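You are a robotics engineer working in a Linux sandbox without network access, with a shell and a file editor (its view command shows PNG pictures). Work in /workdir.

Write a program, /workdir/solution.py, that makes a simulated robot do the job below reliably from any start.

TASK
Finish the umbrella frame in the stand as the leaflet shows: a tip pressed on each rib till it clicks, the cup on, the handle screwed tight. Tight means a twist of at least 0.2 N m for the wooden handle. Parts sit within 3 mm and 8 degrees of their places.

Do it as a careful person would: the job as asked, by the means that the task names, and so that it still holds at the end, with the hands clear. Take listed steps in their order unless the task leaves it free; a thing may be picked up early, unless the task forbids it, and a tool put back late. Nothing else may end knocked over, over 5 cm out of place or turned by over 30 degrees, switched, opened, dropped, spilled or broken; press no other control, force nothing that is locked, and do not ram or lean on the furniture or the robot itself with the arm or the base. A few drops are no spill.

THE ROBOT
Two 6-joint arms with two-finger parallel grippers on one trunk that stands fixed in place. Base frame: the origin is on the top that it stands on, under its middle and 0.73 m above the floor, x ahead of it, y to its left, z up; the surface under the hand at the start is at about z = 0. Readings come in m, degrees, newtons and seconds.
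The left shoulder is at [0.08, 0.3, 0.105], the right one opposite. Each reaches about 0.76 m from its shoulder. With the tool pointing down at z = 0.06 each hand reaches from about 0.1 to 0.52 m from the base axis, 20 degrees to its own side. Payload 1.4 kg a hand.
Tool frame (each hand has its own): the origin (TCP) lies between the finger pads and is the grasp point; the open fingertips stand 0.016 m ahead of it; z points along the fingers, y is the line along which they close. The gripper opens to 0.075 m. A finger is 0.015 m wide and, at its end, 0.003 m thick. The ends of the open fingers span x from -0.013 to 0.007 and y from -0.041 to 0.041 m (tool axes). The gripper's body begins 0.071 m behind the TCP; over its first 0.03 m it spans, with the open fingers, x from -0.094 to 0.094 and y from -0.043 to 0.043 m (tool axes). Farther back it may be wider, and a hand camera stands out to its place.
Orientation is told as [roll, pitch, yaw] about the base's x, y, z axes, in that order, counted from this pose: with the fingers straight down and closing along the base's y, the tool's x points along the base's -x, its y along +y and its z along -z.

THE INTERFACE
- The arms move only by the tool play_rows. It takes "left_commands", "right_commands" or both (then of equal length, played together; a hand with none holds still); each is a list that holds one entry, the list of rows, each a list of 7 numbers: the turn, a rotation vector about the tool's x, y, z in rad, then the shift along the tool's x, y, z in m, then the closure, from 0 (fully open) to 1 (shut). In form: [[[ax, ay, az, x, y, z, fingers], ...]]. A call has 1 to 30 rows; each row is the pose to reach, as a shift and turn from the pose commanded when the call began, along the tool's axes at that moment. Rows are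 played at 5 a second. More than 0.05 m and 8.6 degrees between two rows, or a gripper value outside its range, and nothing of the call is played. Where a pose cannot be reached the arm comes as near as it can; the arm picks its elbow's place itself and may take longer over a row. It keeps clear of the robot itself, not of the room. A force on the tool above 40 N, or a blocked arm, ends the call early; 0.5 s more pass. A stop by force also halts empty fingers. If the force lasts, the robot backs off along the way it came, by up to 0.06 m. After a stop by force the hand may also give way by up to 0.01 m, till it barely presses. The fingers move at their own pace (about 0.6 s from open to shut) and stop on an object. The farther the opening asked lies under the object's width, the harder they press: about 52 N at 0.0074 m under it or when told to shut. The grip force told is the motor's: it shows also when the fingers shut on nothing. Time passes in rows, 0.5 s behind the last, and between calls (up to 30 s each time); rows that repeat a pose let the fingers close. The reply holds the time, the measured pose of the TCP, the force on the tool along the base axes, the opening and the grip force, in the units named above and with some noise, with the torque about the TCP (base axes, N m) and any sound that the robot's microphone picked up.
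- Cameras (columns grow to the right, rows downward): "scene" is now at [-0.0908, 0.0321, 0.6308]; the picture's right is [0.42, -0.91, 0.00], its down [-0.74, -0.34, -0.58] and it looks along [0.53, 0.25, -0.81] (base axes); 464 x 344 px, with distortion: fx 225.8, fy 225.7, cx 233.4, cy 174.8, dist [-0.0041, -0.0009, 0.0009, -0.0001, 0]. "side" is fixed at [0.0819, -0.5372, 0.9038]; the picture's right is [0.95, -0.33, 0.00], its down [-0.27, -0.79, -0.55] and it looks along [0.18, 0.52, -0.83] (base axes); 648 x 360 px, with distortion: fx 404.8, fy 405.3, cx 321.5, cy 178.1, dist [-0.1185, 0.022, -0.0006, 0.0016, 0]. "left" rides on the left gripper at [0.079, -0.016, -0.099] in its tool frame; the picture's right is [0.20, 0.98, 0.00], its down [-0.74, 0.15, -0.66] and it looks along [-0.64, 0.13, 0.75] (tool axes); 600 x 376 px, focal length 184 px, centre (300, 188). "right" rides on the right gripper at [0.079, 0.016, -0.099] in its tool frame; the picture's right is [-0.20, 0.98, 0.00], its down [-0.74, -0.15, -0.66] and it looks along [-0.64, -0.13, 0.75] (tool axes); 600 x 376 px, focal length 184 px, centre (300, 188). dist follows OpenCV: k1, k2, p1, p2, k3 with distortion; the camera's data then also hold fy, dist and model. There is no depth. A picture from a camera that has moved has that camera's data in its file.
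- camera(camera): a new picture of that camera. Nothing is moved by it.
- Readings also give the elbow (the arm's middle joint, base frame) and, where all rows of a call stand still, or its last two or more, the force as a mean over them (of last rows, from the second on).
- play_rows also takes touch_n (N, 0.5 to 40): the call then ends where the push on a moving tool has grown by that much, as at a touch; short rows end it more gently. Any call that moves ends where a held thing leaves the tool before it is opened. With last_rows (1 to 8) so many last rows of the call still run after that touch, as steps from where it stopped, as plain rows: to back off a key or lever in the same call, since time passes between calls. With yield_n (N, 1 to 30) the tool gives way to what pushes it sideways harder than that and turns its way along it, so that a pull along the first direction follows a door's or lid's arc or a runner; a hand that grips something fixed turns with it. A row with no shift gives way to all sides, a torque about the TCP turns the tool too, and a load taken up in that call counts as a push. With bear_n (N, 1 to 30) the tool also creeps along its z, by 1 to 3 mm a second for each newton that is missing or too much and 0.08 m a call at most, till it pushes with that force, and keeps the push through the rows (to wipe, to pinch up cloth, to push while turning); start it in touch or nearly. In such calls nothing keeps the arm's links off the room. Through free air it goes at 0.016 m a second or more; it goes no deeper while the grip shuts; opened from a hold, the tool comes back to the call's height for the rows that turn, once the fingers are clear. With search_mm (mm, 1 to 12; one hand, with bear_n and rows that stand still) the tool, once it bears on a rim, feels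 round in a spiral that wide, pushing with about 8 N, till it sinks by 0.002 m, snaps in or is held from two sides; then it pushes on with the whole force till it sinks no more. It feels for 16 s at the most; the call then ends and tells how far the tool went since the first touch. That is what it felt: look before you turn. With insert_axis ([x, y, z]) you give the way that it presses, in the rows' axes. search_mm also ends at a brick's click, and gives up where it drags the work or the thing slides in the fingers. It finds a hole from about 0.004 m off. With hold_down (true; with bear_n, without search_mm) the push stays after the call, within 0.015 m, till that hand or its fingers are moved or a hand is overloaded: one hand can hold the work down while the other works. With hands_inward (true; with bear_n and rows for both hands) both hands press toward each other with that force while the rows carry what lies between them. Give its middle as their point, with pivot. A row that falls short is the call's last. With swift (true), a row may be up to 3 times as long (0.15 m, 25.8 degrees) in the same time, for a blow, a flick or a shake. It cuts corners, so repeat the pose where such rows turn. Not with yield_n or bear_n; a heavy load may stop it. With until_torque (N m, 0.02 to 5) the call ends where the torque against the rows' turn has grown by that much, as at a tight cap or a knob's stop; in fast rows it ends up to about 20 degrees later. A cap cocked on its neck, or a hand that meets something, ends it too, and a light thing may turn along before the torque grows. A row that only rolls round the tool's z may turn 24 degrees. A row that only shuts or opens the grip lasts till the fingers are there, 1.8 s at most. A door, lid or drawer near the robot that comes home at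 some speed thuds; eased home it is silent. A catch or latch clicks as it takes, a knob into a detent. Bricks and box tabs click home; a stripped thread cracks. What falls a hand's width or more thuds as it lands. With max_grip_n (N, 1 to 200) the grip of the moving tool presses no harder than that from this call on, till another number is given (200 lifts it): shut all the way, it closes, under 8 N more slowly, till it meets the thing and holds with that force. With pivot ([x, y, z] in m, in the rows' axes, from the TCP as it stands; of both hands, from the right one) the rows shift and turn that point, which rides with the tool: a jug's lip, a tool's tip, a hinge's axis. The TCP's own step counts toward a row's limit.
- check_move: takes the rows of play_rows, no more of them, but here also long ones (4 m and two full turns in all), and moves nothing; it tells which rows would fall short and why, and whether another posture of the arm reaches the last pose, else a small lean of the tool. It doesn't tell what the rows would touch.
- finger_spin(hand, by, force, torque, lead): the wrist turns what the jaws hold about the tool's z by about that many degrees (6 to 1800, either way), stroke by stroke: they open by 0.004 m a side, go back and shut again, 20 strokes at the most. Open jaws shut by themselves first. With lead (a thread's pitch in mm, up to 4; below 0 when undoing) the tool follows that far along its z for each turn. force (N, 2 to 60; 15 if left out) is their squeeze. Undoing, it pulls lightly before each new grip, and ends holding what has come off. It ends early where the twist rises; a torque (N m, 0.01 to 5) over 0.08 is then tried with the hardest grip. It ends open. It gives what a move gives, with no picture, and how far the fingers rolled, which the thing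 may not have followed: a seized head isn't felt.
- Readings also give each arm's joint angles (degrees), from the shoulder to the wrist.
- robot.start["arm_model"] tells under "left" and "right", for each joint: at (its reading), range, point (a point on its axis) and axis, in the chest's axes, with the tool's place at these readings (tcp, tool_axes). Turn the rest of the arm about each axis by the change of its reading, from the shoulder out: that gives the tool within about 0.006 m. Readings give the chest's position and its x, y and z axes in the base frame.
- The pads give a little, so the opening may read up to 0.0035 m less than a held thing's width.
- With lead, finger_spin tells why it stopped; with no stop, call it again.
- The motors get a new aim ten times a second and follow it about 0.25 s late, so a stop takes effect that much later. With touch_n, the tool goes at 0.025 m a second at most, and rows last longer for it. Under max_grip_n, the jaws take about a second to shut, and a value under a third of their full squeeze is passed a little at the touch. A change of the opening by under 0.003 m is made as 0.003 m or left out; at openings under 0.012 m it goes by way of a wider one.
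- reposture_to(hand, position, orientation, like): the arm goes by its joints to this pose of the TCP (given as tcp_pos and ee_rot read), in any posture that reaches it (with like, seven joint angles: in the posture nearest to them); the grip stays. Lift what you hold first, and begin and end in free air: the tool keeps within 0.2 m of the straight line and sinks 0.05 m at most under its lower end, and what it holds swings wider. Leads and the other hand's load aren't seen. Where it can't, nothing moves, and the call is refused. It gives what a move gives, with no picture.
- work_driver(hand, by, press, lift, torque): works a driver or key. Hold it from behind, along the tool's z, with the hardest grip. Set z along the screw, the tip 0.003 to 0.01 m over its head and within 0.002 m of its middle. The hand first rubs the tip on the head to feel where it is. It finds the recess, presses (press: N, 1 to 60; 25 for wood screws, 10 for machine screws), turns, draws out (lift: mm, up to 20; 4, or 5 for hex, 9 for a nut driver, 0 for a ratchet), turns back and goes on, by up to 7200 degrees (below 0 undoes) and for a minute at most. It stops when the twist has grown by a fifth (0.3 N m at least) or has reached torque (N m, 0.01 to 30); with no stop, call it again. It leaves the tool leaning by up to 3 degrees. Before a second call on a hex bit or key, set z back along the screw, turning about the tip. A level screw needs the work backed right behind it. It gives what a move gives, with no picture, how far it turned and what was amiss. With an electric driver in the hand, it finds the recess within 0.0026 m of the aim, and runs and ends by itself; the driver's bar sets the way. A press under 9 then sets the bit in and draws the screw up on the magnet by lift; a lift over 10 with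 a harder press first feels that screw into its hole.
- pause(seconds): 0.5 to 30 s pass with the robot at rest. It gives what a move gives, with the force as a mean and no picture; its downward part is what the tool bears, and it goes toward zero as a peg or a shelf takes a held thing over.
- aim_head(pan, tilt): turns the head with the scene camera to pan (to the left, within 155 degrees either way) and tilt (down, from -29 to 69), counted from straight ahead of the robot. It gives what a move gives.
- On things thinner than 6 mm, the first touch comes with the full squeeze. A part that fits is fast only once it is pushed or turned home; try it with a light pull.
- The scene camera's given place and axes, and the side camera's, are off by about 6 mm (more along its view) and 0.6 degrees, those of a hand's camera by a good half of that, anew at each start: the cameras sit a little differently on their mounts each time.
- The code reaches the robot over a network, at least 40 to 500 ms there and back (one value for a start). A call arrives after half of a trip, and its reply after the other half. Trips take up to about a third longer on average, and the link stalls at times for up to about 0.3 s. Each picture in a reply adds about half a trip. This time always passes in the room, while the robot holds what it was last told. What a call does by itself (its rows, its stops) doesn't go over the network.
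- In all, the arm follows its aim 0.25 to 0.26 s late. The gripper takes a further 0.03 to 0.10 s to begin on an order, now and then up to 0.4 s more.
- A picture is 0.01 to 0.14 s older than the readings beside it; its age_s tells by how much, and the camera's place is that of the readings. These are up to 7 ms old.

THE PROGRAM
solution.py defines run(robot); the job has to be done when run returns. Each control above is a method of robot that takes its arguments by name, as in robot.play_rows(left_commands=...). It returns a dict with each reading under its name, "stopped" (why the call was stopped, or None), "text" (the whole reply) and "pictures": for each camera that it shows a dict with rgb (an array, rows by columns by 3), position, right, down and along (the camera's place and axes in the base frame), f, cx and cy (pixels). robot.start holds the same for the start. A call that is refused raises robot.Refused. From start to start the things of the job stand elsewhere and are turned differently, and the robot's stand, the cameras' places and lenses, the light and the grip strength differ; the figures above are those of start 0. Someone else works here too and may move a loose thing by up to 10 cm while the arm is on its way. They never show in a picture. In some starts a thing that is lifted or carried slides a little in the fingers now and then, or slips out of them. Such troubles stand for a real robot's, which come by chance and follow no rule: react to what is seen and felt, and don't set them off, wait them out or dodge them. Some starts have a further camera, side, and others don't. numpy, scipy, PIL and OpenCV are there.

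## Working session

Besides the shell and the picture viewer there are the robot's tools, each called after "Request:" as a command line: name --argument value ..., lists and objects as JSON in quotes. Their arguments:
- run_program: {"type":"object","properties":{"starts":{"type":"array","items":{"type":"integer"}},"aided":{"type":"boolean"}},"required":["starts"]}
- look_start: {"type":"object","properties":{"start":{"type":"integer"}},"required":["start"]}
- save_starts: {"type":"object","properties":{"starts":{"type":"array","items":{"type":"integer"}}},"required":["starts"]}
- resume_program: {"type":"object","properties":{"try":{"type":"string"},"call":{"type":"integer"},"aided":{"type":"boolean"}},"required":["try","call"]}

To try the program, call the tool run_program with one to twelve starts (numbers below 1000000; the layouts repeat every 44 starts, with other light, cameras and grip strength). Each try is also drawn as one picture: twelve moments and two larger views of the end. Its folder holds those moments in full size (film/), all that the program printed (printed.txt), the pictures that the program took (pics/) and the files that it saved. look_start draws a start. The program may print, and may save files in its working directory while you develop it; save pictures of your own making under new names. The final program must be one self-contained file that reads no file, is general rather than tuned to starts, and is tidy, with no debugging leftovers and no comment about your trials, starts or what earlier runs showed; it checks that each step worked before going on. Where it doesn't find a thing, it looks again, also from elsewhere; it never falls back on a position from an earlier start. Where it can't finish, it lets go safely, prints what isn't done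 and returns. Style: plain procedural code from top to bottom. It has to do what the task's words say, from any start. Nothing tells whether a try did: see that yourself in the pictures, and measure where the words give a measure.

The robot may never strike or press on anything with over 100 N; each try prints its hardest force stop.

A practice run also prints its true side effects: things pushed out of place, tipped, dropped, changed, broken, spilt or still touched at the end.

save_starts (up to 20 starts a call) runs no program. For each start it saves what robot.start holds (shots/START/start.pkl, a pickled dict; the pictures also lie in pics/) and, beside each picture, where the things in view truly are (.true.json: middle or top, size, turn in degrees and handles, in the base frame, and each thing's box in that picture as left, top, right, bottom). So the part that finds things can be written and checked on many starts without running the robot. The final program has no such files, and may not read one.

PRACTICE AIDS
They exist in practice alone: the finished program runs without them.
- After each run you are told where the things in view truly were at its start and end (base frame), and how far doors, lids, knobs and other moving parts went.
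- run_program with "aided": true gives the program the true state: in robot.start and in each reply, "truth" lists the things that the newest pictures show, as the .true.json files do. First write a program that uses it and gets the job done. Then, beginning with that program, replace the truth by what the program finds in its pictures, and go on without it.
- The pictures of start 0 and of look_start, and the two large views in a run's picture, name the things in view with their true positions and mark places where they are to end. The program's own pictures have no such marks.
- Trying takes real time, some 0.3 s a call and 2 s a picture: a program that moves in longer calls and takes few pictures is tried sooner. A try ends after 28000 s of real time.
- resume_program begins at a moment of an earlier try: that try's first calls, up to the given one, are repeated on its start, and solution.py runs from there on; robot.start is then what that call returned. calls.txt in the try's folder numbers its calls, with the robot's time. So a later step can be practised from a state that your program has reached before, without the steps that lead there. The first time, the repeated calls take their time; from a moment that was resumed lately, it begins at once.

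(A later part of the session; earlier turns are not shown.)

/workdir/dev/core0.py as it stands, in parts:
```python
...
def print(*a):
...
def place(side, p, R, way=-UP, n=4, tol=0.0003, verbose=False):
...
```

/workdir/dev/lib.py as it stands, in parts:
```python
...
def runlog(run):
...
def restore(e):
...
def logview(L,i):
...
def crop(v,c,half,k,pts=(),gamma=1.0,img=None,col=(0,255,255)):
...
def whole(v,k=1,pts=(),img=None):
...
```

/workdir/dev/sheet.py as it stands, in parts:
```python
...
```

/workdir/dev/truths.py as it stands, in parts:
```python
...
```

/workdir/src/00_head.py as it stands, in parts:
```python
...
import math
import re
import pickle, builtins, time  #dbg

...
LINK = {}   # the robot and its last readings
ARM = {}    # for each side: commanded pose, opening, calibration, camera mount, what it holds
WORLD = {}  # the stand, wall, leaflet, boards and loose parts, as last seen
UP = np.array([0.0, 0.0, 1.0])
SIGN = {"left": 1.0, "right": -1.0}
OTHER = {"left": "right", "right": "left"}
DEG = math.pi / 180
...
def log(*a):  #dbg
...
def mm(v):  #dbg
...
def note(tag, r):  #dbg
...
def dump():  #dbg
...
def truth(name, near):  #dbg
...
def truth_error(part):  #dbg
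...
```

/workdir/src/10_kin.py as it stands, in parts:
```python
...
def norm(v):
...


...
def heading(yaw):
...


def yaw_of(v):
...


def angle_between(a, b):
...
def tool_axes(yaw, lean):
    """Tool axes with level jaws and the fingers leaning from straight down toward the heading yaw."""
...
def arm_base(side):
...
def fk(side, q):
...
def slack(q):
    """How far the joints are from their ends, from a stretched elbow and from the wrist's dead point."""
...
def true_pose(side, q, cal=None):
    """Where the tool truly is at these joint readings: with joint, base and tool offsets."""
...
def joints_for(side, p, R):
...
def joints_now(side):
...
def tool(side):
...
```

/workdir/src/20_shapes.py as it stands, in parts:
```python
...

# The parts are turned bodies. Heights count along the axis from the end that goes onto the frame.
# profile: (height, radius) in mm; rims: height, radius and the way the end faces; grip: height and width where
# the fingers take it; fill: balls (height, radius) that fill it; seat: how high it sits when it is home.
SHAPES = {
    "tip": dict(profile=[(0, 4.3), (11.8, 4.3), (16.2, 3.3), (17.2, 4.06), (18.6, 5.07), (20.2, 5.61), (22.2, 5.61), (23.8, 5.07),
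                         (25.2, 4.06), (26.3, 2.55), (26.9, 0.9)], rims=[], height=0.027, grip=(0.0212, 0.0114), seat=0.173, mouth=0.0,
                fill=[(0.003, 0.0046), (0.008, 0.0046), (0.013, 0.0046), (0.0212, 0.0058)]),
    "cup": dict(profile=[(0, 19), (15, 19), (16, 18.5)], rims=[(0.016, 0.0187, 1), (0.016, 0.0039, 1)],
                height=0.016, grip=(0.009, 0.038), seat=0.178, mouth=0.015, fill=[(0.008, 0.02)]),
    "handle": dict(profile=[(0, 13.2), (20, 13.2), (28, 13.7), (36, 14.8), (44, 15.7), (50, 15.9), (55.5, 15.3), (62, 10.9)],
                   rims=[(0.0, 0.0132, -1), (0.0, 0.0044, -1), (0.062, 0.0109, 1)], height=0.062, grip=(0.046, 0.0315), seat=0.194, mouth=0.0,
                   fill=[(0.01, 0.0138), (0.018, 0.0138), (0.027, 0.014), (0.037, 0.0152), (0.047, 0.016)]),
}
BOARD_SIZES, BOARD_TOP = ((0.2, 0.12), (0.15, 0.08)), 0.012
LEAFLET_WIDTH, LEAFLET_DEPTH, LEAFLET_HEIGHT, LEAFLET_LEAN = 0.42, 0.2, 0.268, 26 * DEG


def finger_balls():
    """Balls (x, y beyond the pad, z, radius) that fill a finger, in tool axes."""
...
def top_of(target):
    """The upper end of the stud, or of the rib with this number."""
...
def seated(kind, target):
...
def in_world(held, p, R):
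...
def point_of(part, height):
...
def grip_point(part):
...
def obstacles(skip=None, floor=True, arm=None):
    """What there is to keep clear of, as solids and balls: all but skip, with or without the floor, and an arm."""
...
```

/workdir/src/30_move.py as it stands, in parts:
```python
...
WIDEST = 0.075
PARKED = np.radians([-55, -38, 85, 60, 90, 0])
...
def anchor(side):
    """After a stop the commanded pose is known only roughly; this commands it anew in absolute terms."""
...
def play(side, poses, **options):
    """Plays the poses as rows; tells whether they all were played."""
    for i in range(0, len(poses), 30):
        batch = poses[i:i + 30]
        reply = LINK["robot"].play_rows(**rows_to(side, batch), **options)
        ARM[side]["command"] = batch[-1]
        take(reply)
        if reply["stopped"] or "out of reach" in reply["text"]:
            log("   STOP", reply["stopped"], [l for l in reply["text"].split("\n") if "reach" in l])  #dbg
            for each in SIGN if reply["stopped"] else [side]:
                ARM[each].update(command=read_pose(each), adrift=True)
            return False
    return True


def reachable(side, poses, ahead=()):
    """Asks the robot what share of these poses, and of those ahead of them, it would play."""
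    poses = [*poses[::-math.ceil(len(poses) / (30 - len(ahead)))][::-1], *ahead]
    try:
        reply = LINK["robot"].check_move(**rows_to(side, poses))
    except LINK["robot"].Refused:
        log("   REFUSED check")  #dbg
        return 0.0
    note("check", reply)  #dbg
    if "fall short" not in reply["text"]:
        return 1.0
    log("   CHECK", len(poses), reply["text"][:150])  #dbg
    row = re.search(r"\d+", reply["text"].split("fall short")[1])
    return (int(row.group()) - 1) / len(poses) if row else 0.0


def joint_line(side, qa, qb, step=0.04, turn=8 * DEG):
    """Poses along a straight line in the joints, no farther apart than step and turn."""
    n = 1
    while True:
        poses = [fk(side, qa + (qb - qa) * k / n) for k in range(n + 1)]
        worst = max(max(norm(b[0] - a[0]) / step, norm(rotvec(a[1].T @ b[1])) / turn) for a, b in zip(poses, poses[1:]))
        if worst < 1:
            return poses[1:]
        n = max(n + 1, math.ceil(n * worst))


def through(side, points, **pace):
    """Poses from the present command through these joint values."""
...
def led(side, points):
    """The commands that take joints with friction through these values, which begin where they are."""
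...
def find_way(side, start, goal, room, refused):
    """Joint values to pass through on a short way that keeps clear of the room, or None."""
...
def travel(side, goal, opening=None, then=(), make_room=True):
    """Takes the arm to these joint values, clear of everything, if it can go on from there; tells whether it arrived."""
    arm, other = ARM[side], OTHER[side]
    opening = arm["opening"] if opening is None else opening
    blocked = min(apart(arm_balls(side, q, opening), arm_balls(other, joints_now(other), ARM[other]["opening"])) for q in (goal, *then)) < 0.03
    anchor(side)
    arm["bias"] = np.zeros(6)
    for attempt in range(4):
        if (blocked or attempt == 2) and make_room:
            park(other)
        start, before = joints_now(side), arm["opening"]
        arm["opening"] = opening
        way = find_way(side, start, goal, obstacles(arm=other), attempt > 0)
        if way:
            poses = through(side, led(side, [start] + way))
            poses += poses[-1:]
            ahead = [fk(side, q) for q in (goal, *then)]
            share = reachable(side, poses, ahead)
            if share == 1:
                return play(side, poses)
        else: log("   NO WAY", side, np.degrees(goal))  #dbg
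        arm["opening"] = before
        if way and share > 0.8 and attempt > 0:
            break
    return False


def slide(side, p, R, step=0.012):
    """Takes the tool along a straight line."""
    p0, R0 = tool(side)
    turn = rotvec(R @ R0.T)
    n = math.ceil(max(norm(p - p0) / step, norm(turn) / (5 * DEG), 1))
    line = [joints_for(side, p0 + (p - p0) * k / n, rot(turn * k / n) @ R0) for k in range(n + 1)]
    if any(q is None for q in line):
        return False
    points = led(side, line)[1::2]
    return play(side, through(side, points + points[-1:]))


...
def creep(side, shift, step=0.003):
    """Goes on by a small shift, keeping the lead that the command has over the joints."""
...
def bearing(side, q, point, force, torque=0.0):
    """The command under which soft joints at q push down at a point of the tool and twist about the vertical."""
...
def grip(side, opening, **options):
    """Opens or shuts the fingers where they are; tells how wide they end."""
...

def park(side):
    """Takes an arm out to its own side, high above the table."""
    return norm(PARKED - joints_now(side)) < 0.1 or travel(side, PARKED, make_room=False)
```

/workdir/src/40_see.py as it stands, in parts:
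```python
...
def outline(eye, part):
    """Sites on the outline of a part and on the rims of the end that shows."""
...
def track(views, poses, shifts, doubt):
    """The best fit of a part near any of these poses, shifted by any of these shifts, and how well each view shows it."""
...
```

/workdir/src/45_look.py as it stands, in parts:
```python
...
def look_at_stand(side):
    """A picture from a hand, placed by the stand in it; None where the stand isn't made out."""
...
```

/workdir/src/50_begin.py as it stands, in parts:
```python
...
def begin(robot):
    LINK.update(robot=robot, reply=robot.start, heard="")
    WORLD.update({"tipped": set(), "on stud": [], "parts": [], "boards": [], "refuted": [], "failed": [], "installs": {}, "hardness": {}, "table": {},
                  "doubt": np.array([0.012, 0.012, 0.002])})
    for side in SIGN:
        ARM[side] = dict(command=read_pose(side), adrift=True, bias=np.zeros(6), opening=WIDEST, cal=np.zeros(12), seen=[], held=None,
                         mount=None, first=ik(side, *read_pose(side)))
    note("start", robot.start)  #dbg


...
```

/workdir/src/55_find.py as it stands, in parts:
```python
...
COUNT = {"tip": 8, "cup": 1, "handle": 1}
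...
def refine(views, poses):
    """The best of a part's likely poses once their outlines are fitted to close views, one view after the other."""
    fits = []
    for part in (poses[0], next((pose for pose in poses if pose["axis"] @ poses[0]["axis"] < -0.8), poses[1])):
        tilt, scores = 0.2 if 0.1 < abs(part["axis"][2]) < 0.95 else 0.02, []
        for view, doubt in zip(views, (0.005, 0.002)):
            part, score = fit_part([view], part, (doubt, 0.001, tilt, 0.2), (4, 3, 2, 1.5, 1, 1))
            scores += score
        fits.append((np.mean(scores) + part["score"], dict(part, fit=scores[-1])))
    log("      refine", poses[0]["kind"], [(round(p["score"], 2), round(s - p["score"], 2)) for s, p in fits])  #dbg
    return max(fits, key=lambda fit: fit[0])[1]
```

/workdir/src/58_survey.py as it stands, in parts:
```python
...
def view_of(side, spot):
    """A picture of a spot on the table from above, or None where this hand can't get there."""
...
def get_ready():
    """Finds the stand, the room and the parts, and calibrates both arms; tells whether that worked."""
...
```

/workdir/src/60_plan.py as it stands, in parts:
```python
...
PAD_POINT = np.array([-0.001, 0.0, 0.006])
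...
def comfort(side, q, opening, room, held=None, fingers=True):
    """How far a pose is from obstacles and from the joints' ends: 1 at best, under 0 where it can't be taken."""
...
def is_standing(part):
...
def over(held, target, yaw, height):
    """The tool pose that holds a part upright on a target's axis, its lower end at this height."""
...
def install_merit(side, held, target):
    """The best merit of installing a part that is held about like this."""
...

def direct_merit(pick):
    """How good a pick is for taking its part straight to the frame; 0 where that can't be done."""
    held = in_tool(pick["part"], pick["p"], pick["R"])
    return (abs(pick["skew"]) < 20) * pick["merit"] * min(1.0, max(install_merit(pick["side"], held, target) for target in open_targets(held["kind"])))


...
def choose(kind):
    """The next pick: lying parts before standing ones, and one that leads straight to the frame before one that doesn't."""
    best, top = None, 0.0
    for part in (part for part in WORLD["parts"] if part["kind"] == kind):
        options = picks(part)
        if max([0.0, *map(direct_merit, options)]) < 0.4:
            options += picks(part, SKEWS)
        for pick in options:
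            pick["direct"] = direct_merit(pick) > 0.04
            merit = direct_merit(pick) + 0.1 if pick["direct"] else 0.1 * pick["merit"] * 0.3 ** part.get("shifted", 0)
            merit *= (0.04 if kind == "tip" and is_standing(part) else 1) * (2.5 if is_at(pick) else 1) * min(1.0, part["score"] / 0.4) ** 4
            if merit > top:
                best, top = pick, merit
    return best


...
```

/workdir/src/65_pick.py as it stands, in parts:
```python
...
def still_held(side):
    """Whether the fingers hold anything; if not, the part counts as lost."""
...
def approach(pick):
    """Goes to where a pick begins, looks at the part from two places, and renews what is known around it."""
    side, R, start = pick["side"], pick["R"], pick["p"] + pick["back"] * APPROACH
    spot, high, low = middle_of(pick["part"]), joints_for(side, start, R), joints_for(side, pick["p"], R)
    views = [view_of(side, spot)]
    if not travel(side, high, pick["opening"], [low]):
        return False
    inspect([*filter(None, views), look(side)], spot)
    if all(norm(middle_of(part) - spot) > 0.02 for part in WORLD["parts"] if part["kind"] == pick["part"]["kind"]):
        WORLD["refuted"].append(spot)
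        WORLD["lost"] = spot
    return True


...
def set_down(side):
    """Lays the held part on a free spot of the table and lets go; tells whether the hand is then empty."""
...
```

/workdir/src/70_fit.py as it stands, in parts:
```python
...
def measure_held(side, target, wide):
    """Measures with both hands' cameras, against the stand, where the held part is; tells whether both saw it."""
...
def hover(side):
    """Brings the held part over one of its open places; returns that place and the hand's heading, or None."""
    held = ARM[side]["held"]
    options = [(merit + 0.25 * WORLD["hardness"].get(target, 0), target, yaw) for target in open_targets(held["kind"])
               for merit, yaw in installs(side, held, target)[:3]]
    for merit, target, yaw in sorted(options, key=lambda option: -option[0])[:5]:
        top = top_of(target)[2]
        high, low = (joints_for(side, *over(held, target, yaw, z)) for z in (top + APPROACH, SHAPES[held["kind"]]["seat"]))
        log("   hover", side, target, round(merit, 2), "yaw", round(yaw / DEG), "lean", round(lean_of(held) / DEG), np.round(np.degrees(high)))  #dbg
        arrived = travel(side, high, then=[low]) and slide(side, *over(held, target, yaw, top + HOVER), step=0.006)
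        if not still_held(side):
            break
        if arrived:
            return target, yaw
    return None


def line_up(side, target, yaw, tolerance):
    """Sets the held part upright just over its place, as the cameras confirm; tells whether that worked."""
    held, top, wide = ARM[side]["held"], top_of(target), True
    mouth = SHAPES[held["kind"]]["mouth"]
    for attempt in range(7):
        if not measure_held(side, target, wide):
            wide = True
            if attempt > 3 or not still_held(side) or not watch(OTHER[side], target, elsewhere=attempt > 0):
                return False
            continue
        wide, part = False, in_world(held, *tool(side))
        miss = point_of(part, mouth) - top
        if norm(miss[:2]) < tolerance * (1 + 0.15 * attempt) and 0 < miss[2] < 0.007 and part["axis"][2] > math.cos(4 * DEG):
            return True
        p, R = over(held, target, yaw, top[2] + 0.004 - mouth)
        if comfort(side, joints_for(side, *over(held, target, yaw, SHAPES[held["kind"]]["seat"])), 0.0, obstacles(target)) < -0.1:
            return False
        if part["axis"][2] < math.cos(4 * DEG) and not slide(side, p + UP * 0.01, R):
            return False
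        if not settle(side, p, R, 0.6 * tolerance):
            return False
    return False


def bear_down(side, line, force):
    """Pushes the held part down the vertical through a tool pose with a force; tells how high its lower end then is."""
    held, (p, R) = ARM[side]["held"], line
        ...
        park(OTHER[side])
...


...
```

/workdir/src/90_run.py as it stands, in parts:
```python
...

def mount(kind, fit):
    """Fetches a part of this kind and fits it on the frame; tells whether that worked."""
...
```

```bash
cd /workdir; python3 - <<'E'
import re
def sub(f, a, b, n=1):
    s=open(f).read(); assert a in s, (f,a); open(f,'w').write(s.replace(a,b) if n==0 else s.replace(a,b,n))
f='src/20_shapes.py'
s=open(f).read()
a=s.index('# The parts are turned bodies.'); b=s.index('BOARD_SIZES,')
s=s[:a]+'''# The parts are turned bodies. Heights count along the axis from the end that goes onto the frame.
# profile: (height, radius) in mm; rims: height, radius and the way the end faces; fill: balls (height, radius) that fill it;
# grip: height and width where the fingers take it; mouth: where its hole begins.
# On the frame, a part that is lower than caught has its rib or the stud in the hole, and at seat it is home.
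SHAPES = {
    "tip": dict(profile=[(0, 4.3), (11.8, 4.3), (16.2, 3.3), (17.2, 4.06), (18.6, 5.07), (20.2, 5.61), (22.2, 5.61), (23.8, 5.07),
                         (25.2, 4.06), (26.3, 2.55), (26.9, 0.9)],
                rims=[], fill=[(0.003, 0.0046), (0.008, 0.0046), (0.013, 0.0046), (0.0212, 0.0058)],
                height=0.027, grip=(0.0212, 0.0114), mouth=0.0, caught=0.1838, seat=0.173),
    "cup": dict(profile=[(0, 19), (15, 19), (16, 18.5)],
                rims=[(0.016, 0.0187, 1), (0.016, 0.0039, 1)], fill=[(0.008, 0.02)],
                height=0.016, grip=(0.009, 0.038), mouth=0.015, caught=0.182, seat=0.1785),
    "handle": dict(profile=[(0, 13.2), (20, 13.2), (28, 13.7), (36, 14.8), (44, 15.7), (50, 15.9), (55.5, 15.3), (62, 10.9)],
                   rims=[(0.0, 0.0132, -1), (0.0, 0.0044, -1), (0.062, 0.0109, 1)],
                   fill=[(0.01, 0.0138), (0.018, 0.0138), (0.027, 0.014), (0.037, 0.0152), (0.047, 0.016)],
                   height=0.062, grip=(0.046, 0.0315), mouth=0.0, caught=0.203, seat=0.1945),
}
'''+s[b:]
open(f,'w').write(s)

f='src/30_move.py'
sub(f,'''    log("   CHECK", len(poses), reply["text"][:150])  #dbg
''','''    log("   CHECK", len(poses), reply["text"][:250])  #dbg
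    if "no clear posture" in reply["text"]:
        return None
''')
sub(f,'''    """Asks the robot what share of these poses, and of those ahead of them, it would play."""''','''    """Asks the robot whether it would play these poses and those ahead of them; None if the last is out of reach by any way."""''')
sub(f,'''        return 0.0
    note("check"''','''        return False
    note("check"''')
s=open(f).read()
a=s.index('    if "fall short" not in reply["text"]:'); b=s.index('def joint_line')
s=s[:a]+'''    if "fall short" in reply["text"]: log("   CHECK", len(poses), reply["text"][:250])  #dbg
    return None if "no clear posture" in reply["text"] else "fall short" not in reply["text"]


'''+s[b:]
a=s.index('    for attempt in range(4):\n        if (blocked'); b=s.index('def slide')
s=s[:a]+'''    for attempt in range(4):
        if (blocked or attempt == 1) and make_room:
            park(other)
        start, before, verdict = joints_now(side), arm["opening"], False
        arm["opening"] = opening
        way = find_way(side, start, goal, obstacles(arm=other), attempt > 1)
        if way:
            poses = through(side, led(side, [start] + way))
            verdict = reachable(side, poses, [fk(side, q) for q in (goal, *then)])
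            if verdict:
                return play(side, poses + poses[-1:])
        else: log("   NO WAY", side, np.degrees(goal))  #dbg
        arm["opening"] = before
        if verdict is None and (attempt or not make_room or is_parked(other)):
            break
    return False


'''+s[b:]
s=s.replace('''def park(side):
    """Takes an arm out to its own side, high above the table."""
    return norm(PARKED - joints_now(side)) < 0.1 or travel''','''def is_parked(side):
    return norm(PARKED - joints_now(side)) < 0.1


def park(side):
    """Takes an arm out to its own side, high above the table."""
    return is_parked(side) or travel''')
open(f,'w').write(s)
sub('src/00_head.py','import re\n','')

f='src/60_plan.py'
sub(f,'''    """The next pick: lying parts before standing ones, and one that leads straight to the frame before one that doesn't."""''',
'''    """The next pick: one that leads straight to the frame if there is one, and standing parts before lying ones."""''')
sub(f,'''            merit *= (0.04 if kind == "tip" and is_standing(part) else 1) * (2.5''','''            merit *= (4 if is_standing(part) else 1) * (2.5''')
sub(f,'''def direct_merit(pick):''','''def hardness(target):
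    """How hard it would be to put the tips that lie on the table onto a rib; they are held from the side."""
    held = dict(kind="tip", axis=tool_axes(0, 80 * DEG)[2])
    ease = [install_merit("left" if part["base"][1] > -0.05 else "right", held, target) for part in WORLD["parts"]
            if part["kind"] == "tip" and not is_standing(part) and target != "stud"]
    return 1 - float(np.minimum(ease, 1).mean()) if ease else 0.0


def direct_merit(pick):''')
sub('src/50_begin.py',' "hardness": {},','')

f='src/65_pick.py'
sub(f,'''    views = [view_of(side, spot)]
''','''    views = [] if pick["part"].get("seen by") == side else [view_of(side, spot)]
''')
sub('src/55_find.py','dict(part, fit=scores[-1])','{**part, "fit": scores[-1], "seen by": views[-1]["camera"]}')

f='src/70_fit.py'
s=open(f).read()
s=s.replace('merit + 0.25 * WORLD["hardness"].get(target, 0), target, yaw','min(merit, 0.7) + 0.1 * merit + 0.5 * hardness(target), target, yaw')
s=s.replace('def line_up(side, target, yaw, tolerance):','def line_up(side, target, yaw):').replace('tolerance * (1 + 0.15 * attempt)','0.0007 * (1 + 0.15 * attempt)').replace('0.6 * tolerance','0.0005')
a=s.index('def bear_down')
s=s[:a]+'''def height_of(side):
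    return in_world(ARM[side]["held"], *tool(side))["base"][2]


def bear_down(side, line, force):
    """Pushes the held part with a force down the vertical through a tool pose."""
    held, (p, R) = ARM[side]["held"], line
    q = joints_for(side, np.r_[p[:2], tool(side)[0][2]], R)
    poses = through(side, [bearing(side, q, grip_point(held), force)] * 3, step=0.02, turn=5 * DEG)
    if force > 10 and not reachable(side, poses):
        park(OTHER[side])
    play(side, poses)
    part = in_world(held, *tool(side))  #dbg
    log("      bear", force, mm(part["base"] - [*(p + R @ held["base"])[:2], 0]), LINK["reply"].get(side + "_mean force"), LINK["reply"][side + "_grip_width"], "| true", truth_error(part))  #dbg


def ease_off(side):
    play(side, through(side, [joints_now(side)] * 2))


def rise(side):
    p, R = tool(side)
    slide(side, p + UP * 0.028, R, step=0.008)


def seen_below(side, target, height):
    """Whether the cameras see the held part on its rib or the stud, with its lower end under a height."""
    if not (still_held(side) and measure_held(side, target, False)):
        return False
    part = in_world(ARM[side]["held"], *tool(side))
    return part["base"][2] < height and norm((point_of(part, SHAPES[part["kind"]]["mouth"] + 0.002) - top_of(target))[:2]) < 0.0022


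def slip_on(side, target, yaw):
    """Lowers the held part over the end of its rib or the stud; tells whether it has caught."""
    kind = ARM[side]["held"]["kind"]
    for attempt in range(4):
        if not line_up(side, target, yaw):
            return False
        line, aim = tool(side), height_of(side)
        while aim > SHAPES[kind]["caught"] - 0.008 and height_of(side) - aim < 0.005 and creep(side, -UP * 0.006):
            aim -= 0.006
        if kind == "tip":
            bear_down(side, line, 4)
        if seen_below(side, target, SHAPES[kind]["caught"]):
            return True
        log("   NOT CAUGHT")  #dbg
        ease_off(side)
        rise(side)
        if not still_held(side):
            break
    return False


def press_home(side, target):
    """Presses the held tip down its rib, harder and harder till it clicks; tells whether it is home."""
    line, LINK["heard"] = tool(side), ""
    for force in (9, 14, 19, 25, 32):
        bear_down(side, line, force)
        if "snap" in LINK["heard"] or "click" in LINK["heard"]:
            ease_off(side)
            return True
        if not still_held(side) or norm((tool(side)[0] - line[0])[:2]) > 0.009:
            break
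    ease_off(side)
    return seen_below(side, target, SHAPES["tip"]["seat"] + 0.001)


def sits(view, kind, target):
    """How far above its seat a view shows a part on the frame, and how clearly."""
    shifts = np.outer(np.arange(-0.002, 0.014, 0.001), UP)
    part, scores = track([dict(view, target=target)], [seated(kind, target)], shifts, (0.0004, 0.003, 0.02, 0.02))
    log("   sits", view["camera"], kind, target, mm(part["base"] - seated(kind, target)["base"]), np.round(scores, 2), "| true", truth_error(part))  #dbg
    return part["base"][2] - SHAPES[kind]["seat"], scores[0]


def fit(side, target, yaw):
    """Puts the held part on the frame and lets go; tells whether it is there."""
    kind = ARM[side]["held"]["kind"]
    for attempt in range(3):
        if not slip_on(side, target, yaw):
            return False
        if kind != "tip" or press_home(side, target):
            break
        rise(side)
        if not still_held(side) or attempt == 2:
            return False
    ease_off(side)
    ARM[side]["held"] = None
    grip(side, SHAPES[kind]["grip"][1] + 0.018)
    rise(side)
    views = (look_at_stand(each) for each in (OTHER[side], side))
    if not any(sits(view, kind, target)[1] > 0.2 for view in views if view):
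        WORLD["lost"] = top_of(target)
        return False
    if kind == "tip":
        WORLD["tipped"].add(target)
    else:
        WORLD["on stud"].append(kind)
    return True
'''
open(f,'w').write(s)
E
cat > src/80_screw.py <<'E'


# ---------------------------------------------------------------- screwing the handle tight

# The torque readings include up to 0.15 N m of the joints' friction, so they have to show well over the 0.2 N m asked for.
TIGHT, TIGHT_ENOUGH = 0.46, 0.36


def round_handle(side, lean, yaws):
    """Joint values that keep the pads on either side of the handle under these headings of the hand."""
    axis = tool_axes(0, lean)[2]
    held = dict(kind="handle", axis=axis, base=PAD_POINT / 2 - axis * SHAPES["handle"]["grip"][0])
    return [joints_for(side, *over(held, "stud", yaw, SHAPES["handle"]["seat"] + 0.004)) for yaw in yaws]


def stroke_plans():
    """Arm, lean and first and last heading for turning the handle, the best first: a long stroke with a steep hand."""
    room, plans = obstacles("stud"), []
    for side, lean in itertools.product(SIGN, np.radians([30, 35, 40, 45, 55, 65, 75])):
        yaws = yaw_of(WORLD["stand"] - arm_base(side)) + np.radians(np.arange(50, -51, -5))
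        free = [comfort(side, q, WIDEST, room) > 0.2 for q in round_handle(side, lean, yaws)]
        runs = [[yaw for yaw, _ in run] for is_free, run in itertools.groupby(zip(yaws, free), lambda pair: pair[1]) if is_free]
        plans += [(run[0] - run[-1] - 1.5 * lean, side, lean, run[0], run[-1]) for run in runs if len(run) > 6]
    return [plan[1:] for plan in sorted(plans, reverse=True)]


def swing(side, lean, start, end, **options):
    """Swings the hand round the handle from one heading to another; tells whether it got there."""
    points = led(side, round_handle(side, lean, np.linspace(start, end, 2 + int(abs(end - start) / (7 * DEG)))))[1::2]
    return play(side, through(side, points + points[-1:]), **options)


def stroke(side, lean, start, end):
    """Turns the handle clockwise, in small steps once it resists; tells the greatest twist that was felt, or None for empty fingers."""
    if grip(side, 0.0, max_grip_n=30) < 0.02:
        return None
    yaw = end if swing(side, lean, start, end, until_torque=0.15) else end + angle_between(tool(side)[1][:, 1], heading(end + math.pi / 2))
    twist = LINK["reply"][side + "_moment"][2]
    log("   stroke", round((start - yaw) / DEG), twist, LINK["reply"][side + "_grip_width"], truth("handle", UP))  #dbg
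    while yaw > end + 3 * DEG and twist < TIGHT and swing(side, lean, yaw, yaw - 3 * DEG, max_grip_n=200):
        yaw, twist = yaw - 3 * DEG, max(twist, LINK["reply"][side + "_moment"][2])
        log("      step", LINK["reply"][side + "_moment"], truth("handle", UP))  #dbg
    ease_off(side)
    grip(side, 0.056)
    anchor(side)
    swing(side, lean, yaw, start)
    return twist


def screw_tight():
    """Screws the handle down stroke by stroke; tells whether it is tight."""
    for side, lean, start, end in stroke_plans()[:6]:
        log("SCREW", side, round(lean / DEG), round(start / DEG), round(end / DEG))  #dbg
        middle = (start + end) / 2
        sweep = round_handle(side, lean, (middle, start, middle, end))
        p, R = true_pose(side, sweep[0])
        away = p - 0.04 * heading(middle) - UP * 0.005
        if not (park(OTHER[side]) and slack(joints_for(side, away, R)) > 0 and travel(side, joints_for(side, away, R), WIDEST, sweep)):
            continue
        twists = []
        if slide(side, p, R) and swing(side, lean, middle, start):
            while len(twists) * (start - end) < 7 * 2 * math.pi and not is_tight(twists):
                twist = stroke(side, lean, start, end)
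                if twist is None:
                    break
                twists.append(twist)
        grip(side, WIDEST)
        swing(side, lean, start, middle)
        slide(side, away, R)
        view = look_at_stand(side)
        if is_tight(twists) and (not view or sits(view, "handle", "stud")[0] < 0.0025):
            print("Handle tightened; the twist read %.2f N m." % max(twists))
            return True
    return False


def is_tight(twists):
    """Whether the last stroke reached the full twist, or the last two enough of it before the pads slipped."""
    return bool(twists) and twists[-1] >= TIGHT or len(twists) > 1 and min(twists[-2:]) >= TIGHT_ENOUGH
E
python3 - <<'E'
f='/workdir/src/90_run.py'
s=open(f).read()
s=s.replace('def mount(kind, fit):','def mount(kind):').replace('''                return True
        if still_held(side) and not set_down''','''                log("=== MOUNTED", kind, place[0])  #dbg
                return True
        if still_held(side) and not set_down''')
s+='''

def let_go():
    """Lays down whatever is still in a hand and takes both arms out of the way."""
    for side in SIGN:
        if still_held(side):
            set_down(side)
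    for side in (*SIGN, *SIGN):
        if "leaflet" in WORLD:
            park(side)


def assemble():
    """Does the leaflet's steps in their order; returns what is left undone."""
    if not get_ready():
        return "everything, as the stand wasn't made out"
    while len(WORLD["tipped"]) < COUNT["tip"]:
        if not mount("tip"):
            return "%d of the tips, the cup and the handle" % (COUNT["tip"] - len(WORLD["tipped"]))
    if not mount("cup"):
        return "the cup and the handle"
    if not mount("handle"):
        return "the handle"
    return None if screw_tight() else "screwing the handle tight"


def run(robot):
    begin(robot)
    try:
        undone = assemble()
        print("Not done: %s." % undone if undone else "The frame is finished.")
    except Exception:  #dbg
        import traceback; log(traceback.format_exc()); print("CRASH")  #dbg
    finally:
        let_go()
        dump()  #dbg
'''
open(f,'w').write(s)
E
cat dev/build.py; python3 dev/build.py dev
```

```text
import sys,glob
# usage: build.py final | build.py dev [extra files...]
src=sorted(glob.glob('/workdir/src/*.py'))
def text(mode,extra=()):
    t=''.join(open(f).read() for f in src)
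    if mode=='final':
        t=''.join(l for l in t.splitlines(True) if not l.rstrip().endswith('#dbg'))
    for f in extra: t+='\n\n'+open(f).read()
    return t
if __name__=='__main__':
    t=text(sys.argv[1],sys.argv[2:]); compile(t,'solution.py','exec')
    open('/workdir/solution.py','w').write(t); print(len(t.splitlines()),'lines')
1983 lines
```

Request:
run_program --starts '[4,6,3,5]' --aided true

```text
start 4: the program ran to its end; ended at 254 s after 168 calls; force stops 0; side effects: none; picture: runs/028_start4/film.png
truly, at the start (base frame, m): silver tip cup middle [0.248, -0.193, 0.008], turned -122.0 degrees; red rib tip middle [0.471, 0.076, 0.005], turned 14.0 degrees; red rib tip middle [0.342, 0.255, 0.005], turned -138.0 degrees; red rib tip middle [0.312, 0.2, 0.026], turned -90.0 degrees; red rib tip middle [0.312, 0.14, 0.026], turned -90.0 degrees; red rib tip middle [0.362, 0.2, 0.026], turned -90.0 degrees; red rib tip middle [0.362, 0.14, 0.026], turned -90.0 degrees; red rib tip middle [0.305, 0.172, 0.017], turned 33.0 degrees; red rib tip middle [0.136, 0.139, 0.005], turned 175.0 degrees; wooden handle middle [0.361, -0.188, 0.027], turned 164.0 degrees; handle board middle [0.339, -0.22, 0.012], turned -105.0 degrees; tipping leaflet middle [0.561, -0.31, 0.133], turned -84.0 degrees; tip board middle [0.337, 0.17, 0.01], turned -90.0 degrees; frame stand middle [0.337, -0.03, 0.105], turned -90.0 degrees
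truly, at the end (base frame, m): silver tip cup middle [0.248, -0.193, 0.008], turned -122.0 degrees; red rib tip middle [0.471, 0.076, 0.005], turned 14.0 degrees; red rib tip middle [0.342, 0.255, 0.005], turned -138.0 degrees; red rib tip middle [0.313, 0.2, 0.026], turned -78.0 degrees; red rib tip middle [0.295, 0.012, 0.186], turned -138.0 degrees; red rib tip middle [0.362, 0.201, 0.026], turned -90.0 degrees; red rib tip middle [0.362, 0.141, 0.026], turned -90.0 degrees; red rib tip middle [0.306, 0.173, 0.017], turned 32.0 degrees; red rib tip middle [0.136, 0.139, 0.005], turned 175.0 degrees; wooden handle middle [0.361, -0.188, 0.027], turned 164.0 degrees
Not done: 7 of the tips, the cup and the handle.

start 6: the program ran to its end; ended at 953 s after 540 calls; force stops 0; side effects: none; picture: runs/028_start6/film.png
truly, at the start (base frame, m): silver tip cup middle [0.423, -0.174, 0.008], turned 56.0 degrees; red rib tip middle [0.538, 0.293, 0.005], turned -47.0 degrees; red rib tip middle [0.149, 0.181, 0.005], turned 99.0 degrees; red rib tip middle [0.362, 0.2, 0.026], turned -90.0 degrees; red rib tip middle [0.362, 0.14, 0.026], turned -90.0 degrees; red rib tip middle [0.412, 0.2, 0.026], turned -90.0 degrees; red rib tip middle [0.412, 0.14, 0.026], turned -90.0 degrees; red rib tip middle [0.306, 0.319, 0.005], turned 175.0 degrees; red rib tip middle [0.295, 0.03, 0.005], turned -55.0 degrees; wooden handle middle [0.281, -0.244, 0.015], turned 98.0 degrees; handle board middle [0.394, -0.234, 0.012], turned -93.0 degrees; tip board middle [0.387, 0.17, 0.01], turned -90.0 degrees; tipping leaflet middle [0.606, -0.306, 0.133], turned -90.0 degrees; frame stand middle [0.387, -0.03, 0.105], turned -90.0 degrees
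truly, at the end (base frame, m): silver tip cup middle [0.423, -0.174, 0.008], turned 56.0 degrees; red rib tip middle [0.431, -0.071, 0.186], turned 135.0 degrees; red rib tip middle [0.344, 0.012, 0.186], turned 127.0 degrees; red rib tip middle [0.36, 0.201, 0.026], turned -90.0 degrees; red rib tip middle [0.346, -0.072, 0.186], turned -138.0 degrees; red rib tip middle [0.328, -0.03, 0.186], turned -138.0 degrees; red rib tip middle [0.429, 0.014, 0.186], turned -125.0 degrees; red rib tip middle [0.387, 0.031, 0.186], turned 152.0 degrees; red rib tip middle [0.295, 0.03, 0.005], turned -55.0 degrees; wooden handle middle [0.281, -0.244, 0.015], turned 98.0 degrees
Not done: 2 of the tips, the cup and the handle.

start 3: the program ran to its end; ended at 1780 s after 1139 calls; force stops 0; side effects: none; picture: runs/028_start3/film.png
truly, at the start (base frame, m): silver tip cup middle [0.272, -0.12, 0.008], turned -99.0 degrees; red rib tip middle [0.433, 0.142, 0.005], turned -36.0 degrees; red rib tip middle [0.233, 0.08, 0.005], turned -54.0 degrees; red rib tip middle [0.362, 0.1, 0.026], turned -90.0 degrees; red rib tip middle [0.362, 0.04, 0.026], turned -90.0 degrees; red rib tip middle [0.412, 0.1, 0.026], turned -90.0 degrees; red rib tip middle [0.412, 0.04, 0.026], turned -90.0 degrees; red rib tip middle [0.376, -0.211, 0.005], turned 130.0 degrees; red rib tip middle [0.556, -0.096, 0.005], turned 157.0 degrees; wooden handle middle [0.456, -0.288, 0.015], turned -50.0 degrees; handle board middle [0.372, -0.333, 0.012], turned -100.0 degrees; frame stand middle [0.387, -0.13, 0.105], turned -90.0 degrees; tipping leaflet middle [0.616, -0.39, 0.133], turned -86.0 degrees; tip board middle [0.387, 0.07, 0.01], turned -90.0 degrees
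truly, at the end (base frame, m): silver tip cup middle [0.274, -0.121, 0.008], turned -100.0 degrees; red rib tip middle [0.387, -0.19, 0.186], turned 104.0 degrees; red rib tip middle [0.327, -0.13, 0.186], turned -124.0 degrees; red rib tip middle [0.345, -0.088, 0.186], turned -130.0 degrees; red rib tip middle [0.429, -0.088, 0.186], turned -147.0 degrees; red rib tip middle [0.387, -0.07, 0.186], turned -69.0 degrees; red rib tip middle [0.447, -0.13, 0.186], turned -109.0 degrees; red rib tip middle [0.376, -0.212, 0.005], turned 130.0 degrees; red rib tip middle [0.345, -0.172, 0.186], turned -134.0 degrees; wooden handle middle [0.456, -0.288, 0.015], turned -50.0 degrees
Not done: 1 of the tips, the cup and the handle.

start 5: the program ran to its end; ended at 282 s after 147 calls; force stops 0; side effects: none; picture: runs/028_start5/film.png
truly, at the start (base frame, m): silver tip cup middle [0.191, -0.079, 0.008], turned -13.0 degrees; red rib tip middle [0.37, 0.351, 0.005], turned -122.0 degrees; red rib tip middle [0.246, 0.066, 0.005], turned -2.0 degrees; red rib tip middle [0.312, 0.3, 0.026], turned -90.0 degrees; red rib tip middle [0.312, 0.24, 0.026], turned -90.0 degrees; red rib tip middle [0.362, 0.3, 0.026], turned -90.0 degrees; red rib tip middle [0.362, 0.24, 0.026], turned -90.0 degrees; red rib tip middle [0.499, 0.213, 0.005], turned 129.0 degrees; wooden handle middle [0.281, -0.031, 0.015], turned 153.0 degrees; tip board middle [0.337, 0.27, 0.01], turned -90.0 degrees; tipping leaflet middle [0.559, -0.177, 0.133], turned -85.0 degrees; handle board middle [0.351, -0.133, 0.012], turned -91.0 degrees; frame stand middle [0.337, 0.07, 0.105], turned -90.0 degrees
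truly, at the end (base frame, m): silver tip cup middle [0.191, -0.079, 0.008], turned -13.0 degrees; red rib tip middle [0.37, 0.351, 0.005], turned -122.0 degrees; red rib tip middle [0.246, 0.066, 0.005], turned -2.0 degrees; red rib tip middle [0.379, 0.027, 0.186], turned -126.0 degrees; red rib tip middle [0.311, 0.24, 0.026], turned -90.0 degrees; red rib tip middle [0.361, 0.3, 0.026], turned -90.0 degrees; red rib tip middle [0.361, 0.24, 0.026], turned -90.0 degrees; red rib tip middle [0.263, 0.131, 0.005], turned 6.0 degrees; red rib tip middle [0.499, 0.213, 0.005], turned 129.0 degrees; wooden handle middle [0.281, -0.031, 0.015], turned 153.0 degrees
Not done: 7 of the tips, the cup and the handle.
```

```bash
cd /workdir; cat > dev/sm <<'E'
#!/bin/bash
# usage: sm RUN START [from] [to] : key events
sed -n '/recentre/,$p' /workdir/runs/$1_start$2/log.txt | grep -E "${P:-PICK|===|LOST|SEARCH|SET DOWN|NOT CAUGHT|hover|NO WAY|SCREW|Trace|Error|CHECK|REFUSED}" | awk -v a=${3:-0} -v b=${4:-99999} '{n=substr($1,2)+0} n>=a && n<=b' | sed -e 's/  */ /g' -e 's/score /s/; s/ fit / f/; s/merit /m/; s/direct /d/; s/would fall short: //; s/; it does with.*//; s/ (1 is at the shoulder)//' | cut -c1-${W:-150}
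E
chmod +x dev/sm; dev/sm 028 4 | head -40; dev/sm 028 5 | head -50
```

```text
[48 54s] PICK tip [316. 140. 26.] yaw 0 tilt 0 s0.83 f0.00 err [-0.2 0.8 -0.5] 0 left m1.10 d1.08 skew 0 lean 28 open 22.6 
[54 74s] PICK tip [315. 141. 25.] yaw -123 tilt 0 s0.77 f0.56 err [-1.6 2.1 -1. ] 0 left m1.10 d1.08 skew 0 lean 28 open 22.6 here
[61 88s] hover left 3 0.78 yaw 312 lean 28 [51. 10. 65. 74. 89. 6.]
[116 160s] === MOUNTED tip 3
[116 160s] PICK tip [365. 142. 25.] yaw -140 tilt 1 s0.79 f0.61 err [-0.8 1.3 -1.3] 0 left m1.10 d1.02 skew 0 lean 28 open 22.6 
[119 165s] PICK tip [314. 203. 25.] yaw -93 tilt 0 s0.76 f0.57 err [-2.5 2.5 -0.8] 0 left m1.10 d1.02 skew 0 lean 28 open 22.6 
[122 169s] PICK tip [320. 204. 22.] yaw 7 tilt 79 s0.66 f0.44 err [ 3.6 3.8 -3.6] 0 left m0.95 d0.95 skew 0 lean 95 open 22.6 here
[131 186s] PICK tip [345. 258. 5.] yaw 41 tilt 87 s0.76 f0.47 err [-1.1 4.1 -0.2] 85 left m1.10 d1.10 skew 0 lean 82 open 22.6 
[134 189s] PICK tip [359. 202. 25.] yaw -118 tilt 0 s0.81 f0.48 err [-7.4 1.3 -0.9] 0 left m1.10 d1.02 skew 0 lean 28 open 22.6 
[137 194s] PICK tip [314. 202. 25.] yaw -92 tilt 0 s0.76 f0.50 err [-3.1 2.6 -1.3] 0 left m1.10 d1.02 skew 0 lean 28 open 22.6 
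[140 198s] PICK tip [345. 256. 5.] yaw 41 tilt 87 s0.75 f0.41 err [-1.6 2.2 -0.2] 85 left m1.10 d1.10 skew 0 lean 82 open 22.6 
[143 204s] PICK tip [359. 202. 25.] yaw -136 tilt 0 s0.78 f0.48 err [-7.1 1.9 -0.9] 0 left m1.10 d1.02 skew 0 lean 28 open 22.6 
[146 209s] PICK tip [314. 202. 25.] yaw -91 tilt 0 s0.77 f0.49 err [-2.9 2.5 -1.1] 0 left m1.10 d1.02 skew 0 lean 28 open 22.6 
[149 213s] PICK tip [345. 257. 5.] yaw 40 tilt 87 s0.76 f0.44 err [-1.6 2.6 -0.1] 85 left m1.10 d1.10 skew 0 lean 82 open 22.6 
[152 219s] PICK tip [311. 180. 26.] yaw 161 tilt 0 s0.80 f0.19 err [0.5 7.6 8.5] 85 left m1.10 d1.02 skew 0 lean 28 open 22.6 
[155 227s] PICK tip [339. 255. 6.] yaw 34 tilt 41 s0.76 f0.46 err [-7.1 1. 0.6] 85 left m1.10 d1.10 skew 0 lean 37 open 22.6 
[158 235s] PICK tip [359. 202. 25.] yaw -151 tilt 0 s0.80 f0.50 err [-7.5 2.1 -1. ] 0 left m1.10 d1.02 skew 0 lean 28 open 22.6 
[161 240s] PICK tip [314. 202. 25.] yaw -95 tilt 0 s0.77 f0.48 err [-3.2 2.8 -1. ] 0 left m1.10 d1.02 skew 0 lean 28 open 22.6 
[48 70s] PICK tip [317. 300. 26.] yaw 0 tilt 0 s0.67 f0.00 err [-49.5 0.8 -0.5] 0 left m1.01 d1.01 skew 0 lean 40 open 22.6 
[54 91s] PICK tip [314. 301. 24.] yaw -135 tilt 1 s0.76 f0.41 err [-2.3 1.7 -2.2] 0 left m1.01 d1.01 skew 0 lean 40 open 22.6 here
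[67 119s] hover left 7 1.22 yaw 324 lean 40 [41. 10. 71. 59. 93. 5.]
[94 159s] === MOUNTED tip 7
[94 159s] PICK tip [314. 241. 24.] yaw -167 tilt 1 s0.83 f0.47 err [-1.5 1.2 -2.4] 0 left m1.01 d1.01 skew 0 lean 40 open 22.6 
[97 166s] PICK tip [365. 300. 24.] yaw 162 tilt 0 s0.73 f0.39 err [-0.3 0.9 -1.6] 0 left m1.01 d1.01 skew 0 lean 40 open 22.6 
[100 172s] PICK tip [371. 353. 5.] yaw 54 tilt 87 s0.79 f0.29 err [-3.3 2.7 -0.4] 85 left m1.10 d0.98 skew 0 lean 82 open 22.6 
[103 179s] PICK tip [360. 301. 25.] yaw -126 tilt 1 s0.82 f0.31 err [-6.2 1.1 -1.1] 0 left m1.01 d1.01 skew 0 lean 40 open 22.6 
[106 185s] PICK tip [371. 352. 4.] yaw 55 tilt 87 s0.80 f0.29 err [-3.5 1.5 -0.5] 85 left m1.10 d0.98 skew 0 lean 82 open 22.6 
[109 193s] PICK tip [359. 300. 25.] yaw -121 tilt 1 s0.81 f0.31 err [-6.3 1. -1.1] 0 left m1.01 d1.01 skew 0 lean 40 open 22.6 
[112 199s] PICK tip [370. 352. 5.] yaw 54 tilt 87 s0.80 f0.26 err [-4.6 1.4 -0.3] 85 left m1.10 d0.98 skew 0 lean 82 open 22.6 
[115 207s] PICK tip [360. 301. 25.] yaw -137 tilt 1 s0.80 f0.38 err [-6. 1.2 -1.1] 0 left m1.01 d1.01 skew 0 lean 40 open 22.6 
[118 213s] PICK tip [370. 351. 4.] yaw 54 tilt 87 s0.80 f0.28 err [-4.8 0.9 -0.5] 85 left m1.10 d0.98 skew 0 lean 82 open 22.6 
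[121 221s] PICK tip [359. 300. 25.] yaw -119 tilt 1 s0.81 f0.33 err [-6.9 0.8 -1.1] 0 left m1.01 d1.01 skew 0 lean 40 open 22.6 
[124 228s] PICK tip [370. 352. 5.] yaw 54 tilt 87 s0.78 f0.27 err [-4.5 1.6 -0.4] 85 left m1.10 d0.98 skew 0 lean 82 open 22.6 
[127 236s] PICK tip [360. 300. 25.] yaw -134 tilt 1 s0.79 f0.34 err [-6. 0.9 -1.1] 0 left m1.01 d1.01 skew 0 lean 40 open 22.6 
[130 242s] SEARCH tip [0.3597 0.3004 0.0249]
[139 263s] PICK tip [363. 301. 26.] yaw 0 tilt 0 s0.65 f0.00 err [-2.9 2. -0.5] 0 left m1.10 d0.68 skew 0 lean 28 open 22.6 
```

```bash
cd /workdir; cat > dev/pv.py <<'E'
# usage: pv.py RUN_start idx... [-k scale] : views with the known parts' outlines (state after the picture)
exec(open('/workdir/dev/lib.py').read())
L=runlog(sys.argv[1]); ims=[]
half=int(os.environ.get('HALF',110)); k=float(os.environ.get('K',2))
for i in map(int,sys.argv[2:]):
    if not L[i]['tag'].startswith('picture'): print(i,'no picture',[j for j in range(i-3,i+4) if L[j]['tag'].startswith('picture')]); continue
    v=logview(L,i); restore(L[min(i+1,len(L)-1)])
    parts=list(WORLD['parts'])+[in_world(ARM[s]['held'],*v['hands'][s][:2]) for s in SIGN if ARM[s]['held']]
    pts=np.vstack([outline(v['p'],c) for c in parts]) if parts else ()
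    if v['cam'] in SIGN:
        p,R,_=v['hands'][v['cam']]; c=np.array([float(x)/1000 for x in os.environ['AT'].split(',')]) if 'AT' in os.environ else p+R[:,2]*0.02-UP*0.02
        ims.append(crop(v,c,half,k,pts))
    else: ims.append(cv2.resize(whole(v,2,pts),(int(2*half*k),)*2))
n=int(os.environ.get('N',3)); ims+=[ims[0]*0]*(-len(ims)%n)
cv2.imwrite('/workdir/dev/a.png',np.vstack([np.hstack(ims[i:i+n]) for i in range(0,len(ims),n)]))
E
grep -E "^\[(10[0-9]) " runs/028_start5/log.txt | cut -c1-130; python3 dev/pv.py 028_start5 97 100 103 106 109 112
```

```text
[100 172s]       refine tip [(0.79, np.float64(0.29)), (0.78, np.float64(0.14))]
[100 172s]       refine tip [(0.66, np.float64(0.22)), (0.61, np.float64(0.14))]
[100 172s]       refine tip [(0.62, np.float64(0.21)), (0.61, np.float64(0.29))]
[100 172s]       refine tip [(0.61, np.float64(0.2)), (0.59, np.float64(0.2))]
[100 172s]       refine tip [(0.58, np.float64(0.21)), (0.58, np.float64(0.21))]
[100 172s]       refine tip [(0.38, np.float64(0.22)), (0.38, np.float64(0.19))]
[100 172s]       refine tip [(0.21, np.float64(0.15)), (0.21, np.float64(0.06))]
[100 172s]    board moved [-0.5  2.5  0. ] 0
[100 172s] PICK tip [371. 353.   5.] yaw 54 tilt 87 score 0.79 fit 0.29 err [-3.3  2.7 -0.4] 85 left merit 1.10 direct 0.98 skew 0
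[103 179s]       refine tip [(0.82, np.float64(0.31)), (0.39, np.float64(0.26))]
[103 179s]       refine tip [(0.81, np.float64(0.31)), (0.78, np.float64(0.25))]
[103 179s]    board moved [-3.5 -0.5  0. ] 0
[103 179s] PICK tip [360. 301.  25.] yaw -126 tilt 1 score 0.82 fit 0.31 err [-6.2  1.1 -1.1] 0 left merit 1.01 direct 1.01 skew 0
[106 185s]       refine tip [(0.8, np.float64(0.29)), (0.76, np.float64(0.16))]
[106 185s]       refine tip [(0.64, np.float64(0.23)), (0.61, np.float64(0.14))]
[106 185s]       refine tip [(0.63, np.float64(0.25)), (0.61, np.float64(0.36))]
[106 185s]       refine tip [(0.61, np.float64(0.23)), (0.59, np.float64(0.25))]
[106 185s]       refine tip [(0.27, np.float64(0.24)), (0.27, np.float64(0.21))]
[106 185s]       refine tip [(0.25, np.float64(0.21)), (0.25, np.float64(0.18))]
[106 185s]       refine tip [(0.14, np.float64(0.18)), (0.14, np.float64(0.09))]
[106 185s]    board moved [ 2.5 -0.5  0. ] 0
[106 185s] PICK tip [371. 352.   4.] yaw 55 tilt 87 score 0.80 fit 0.29 err [-3.5  1.5 -0.5] 85 left merit 1.10 direct 0.98 skew 0
[109 193s]       refine tip [(0.81, np.float64(0.31)), (0.39, np.float64(0.17))]
[109 193s]       refine tip [(0.8, np.float64(0.31)), (0.79, np.float64(0.21))]
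[109 193s]    board moved [-2.  1.  0.] 0
[109 193s] PICK tip [359. 300.  25.] yaw -121 tilt 1 score 0.81 fit 0.31 err [-6.3  1.  -1.1] 0 left merit 1.01 direct 1.01 skew 0
```

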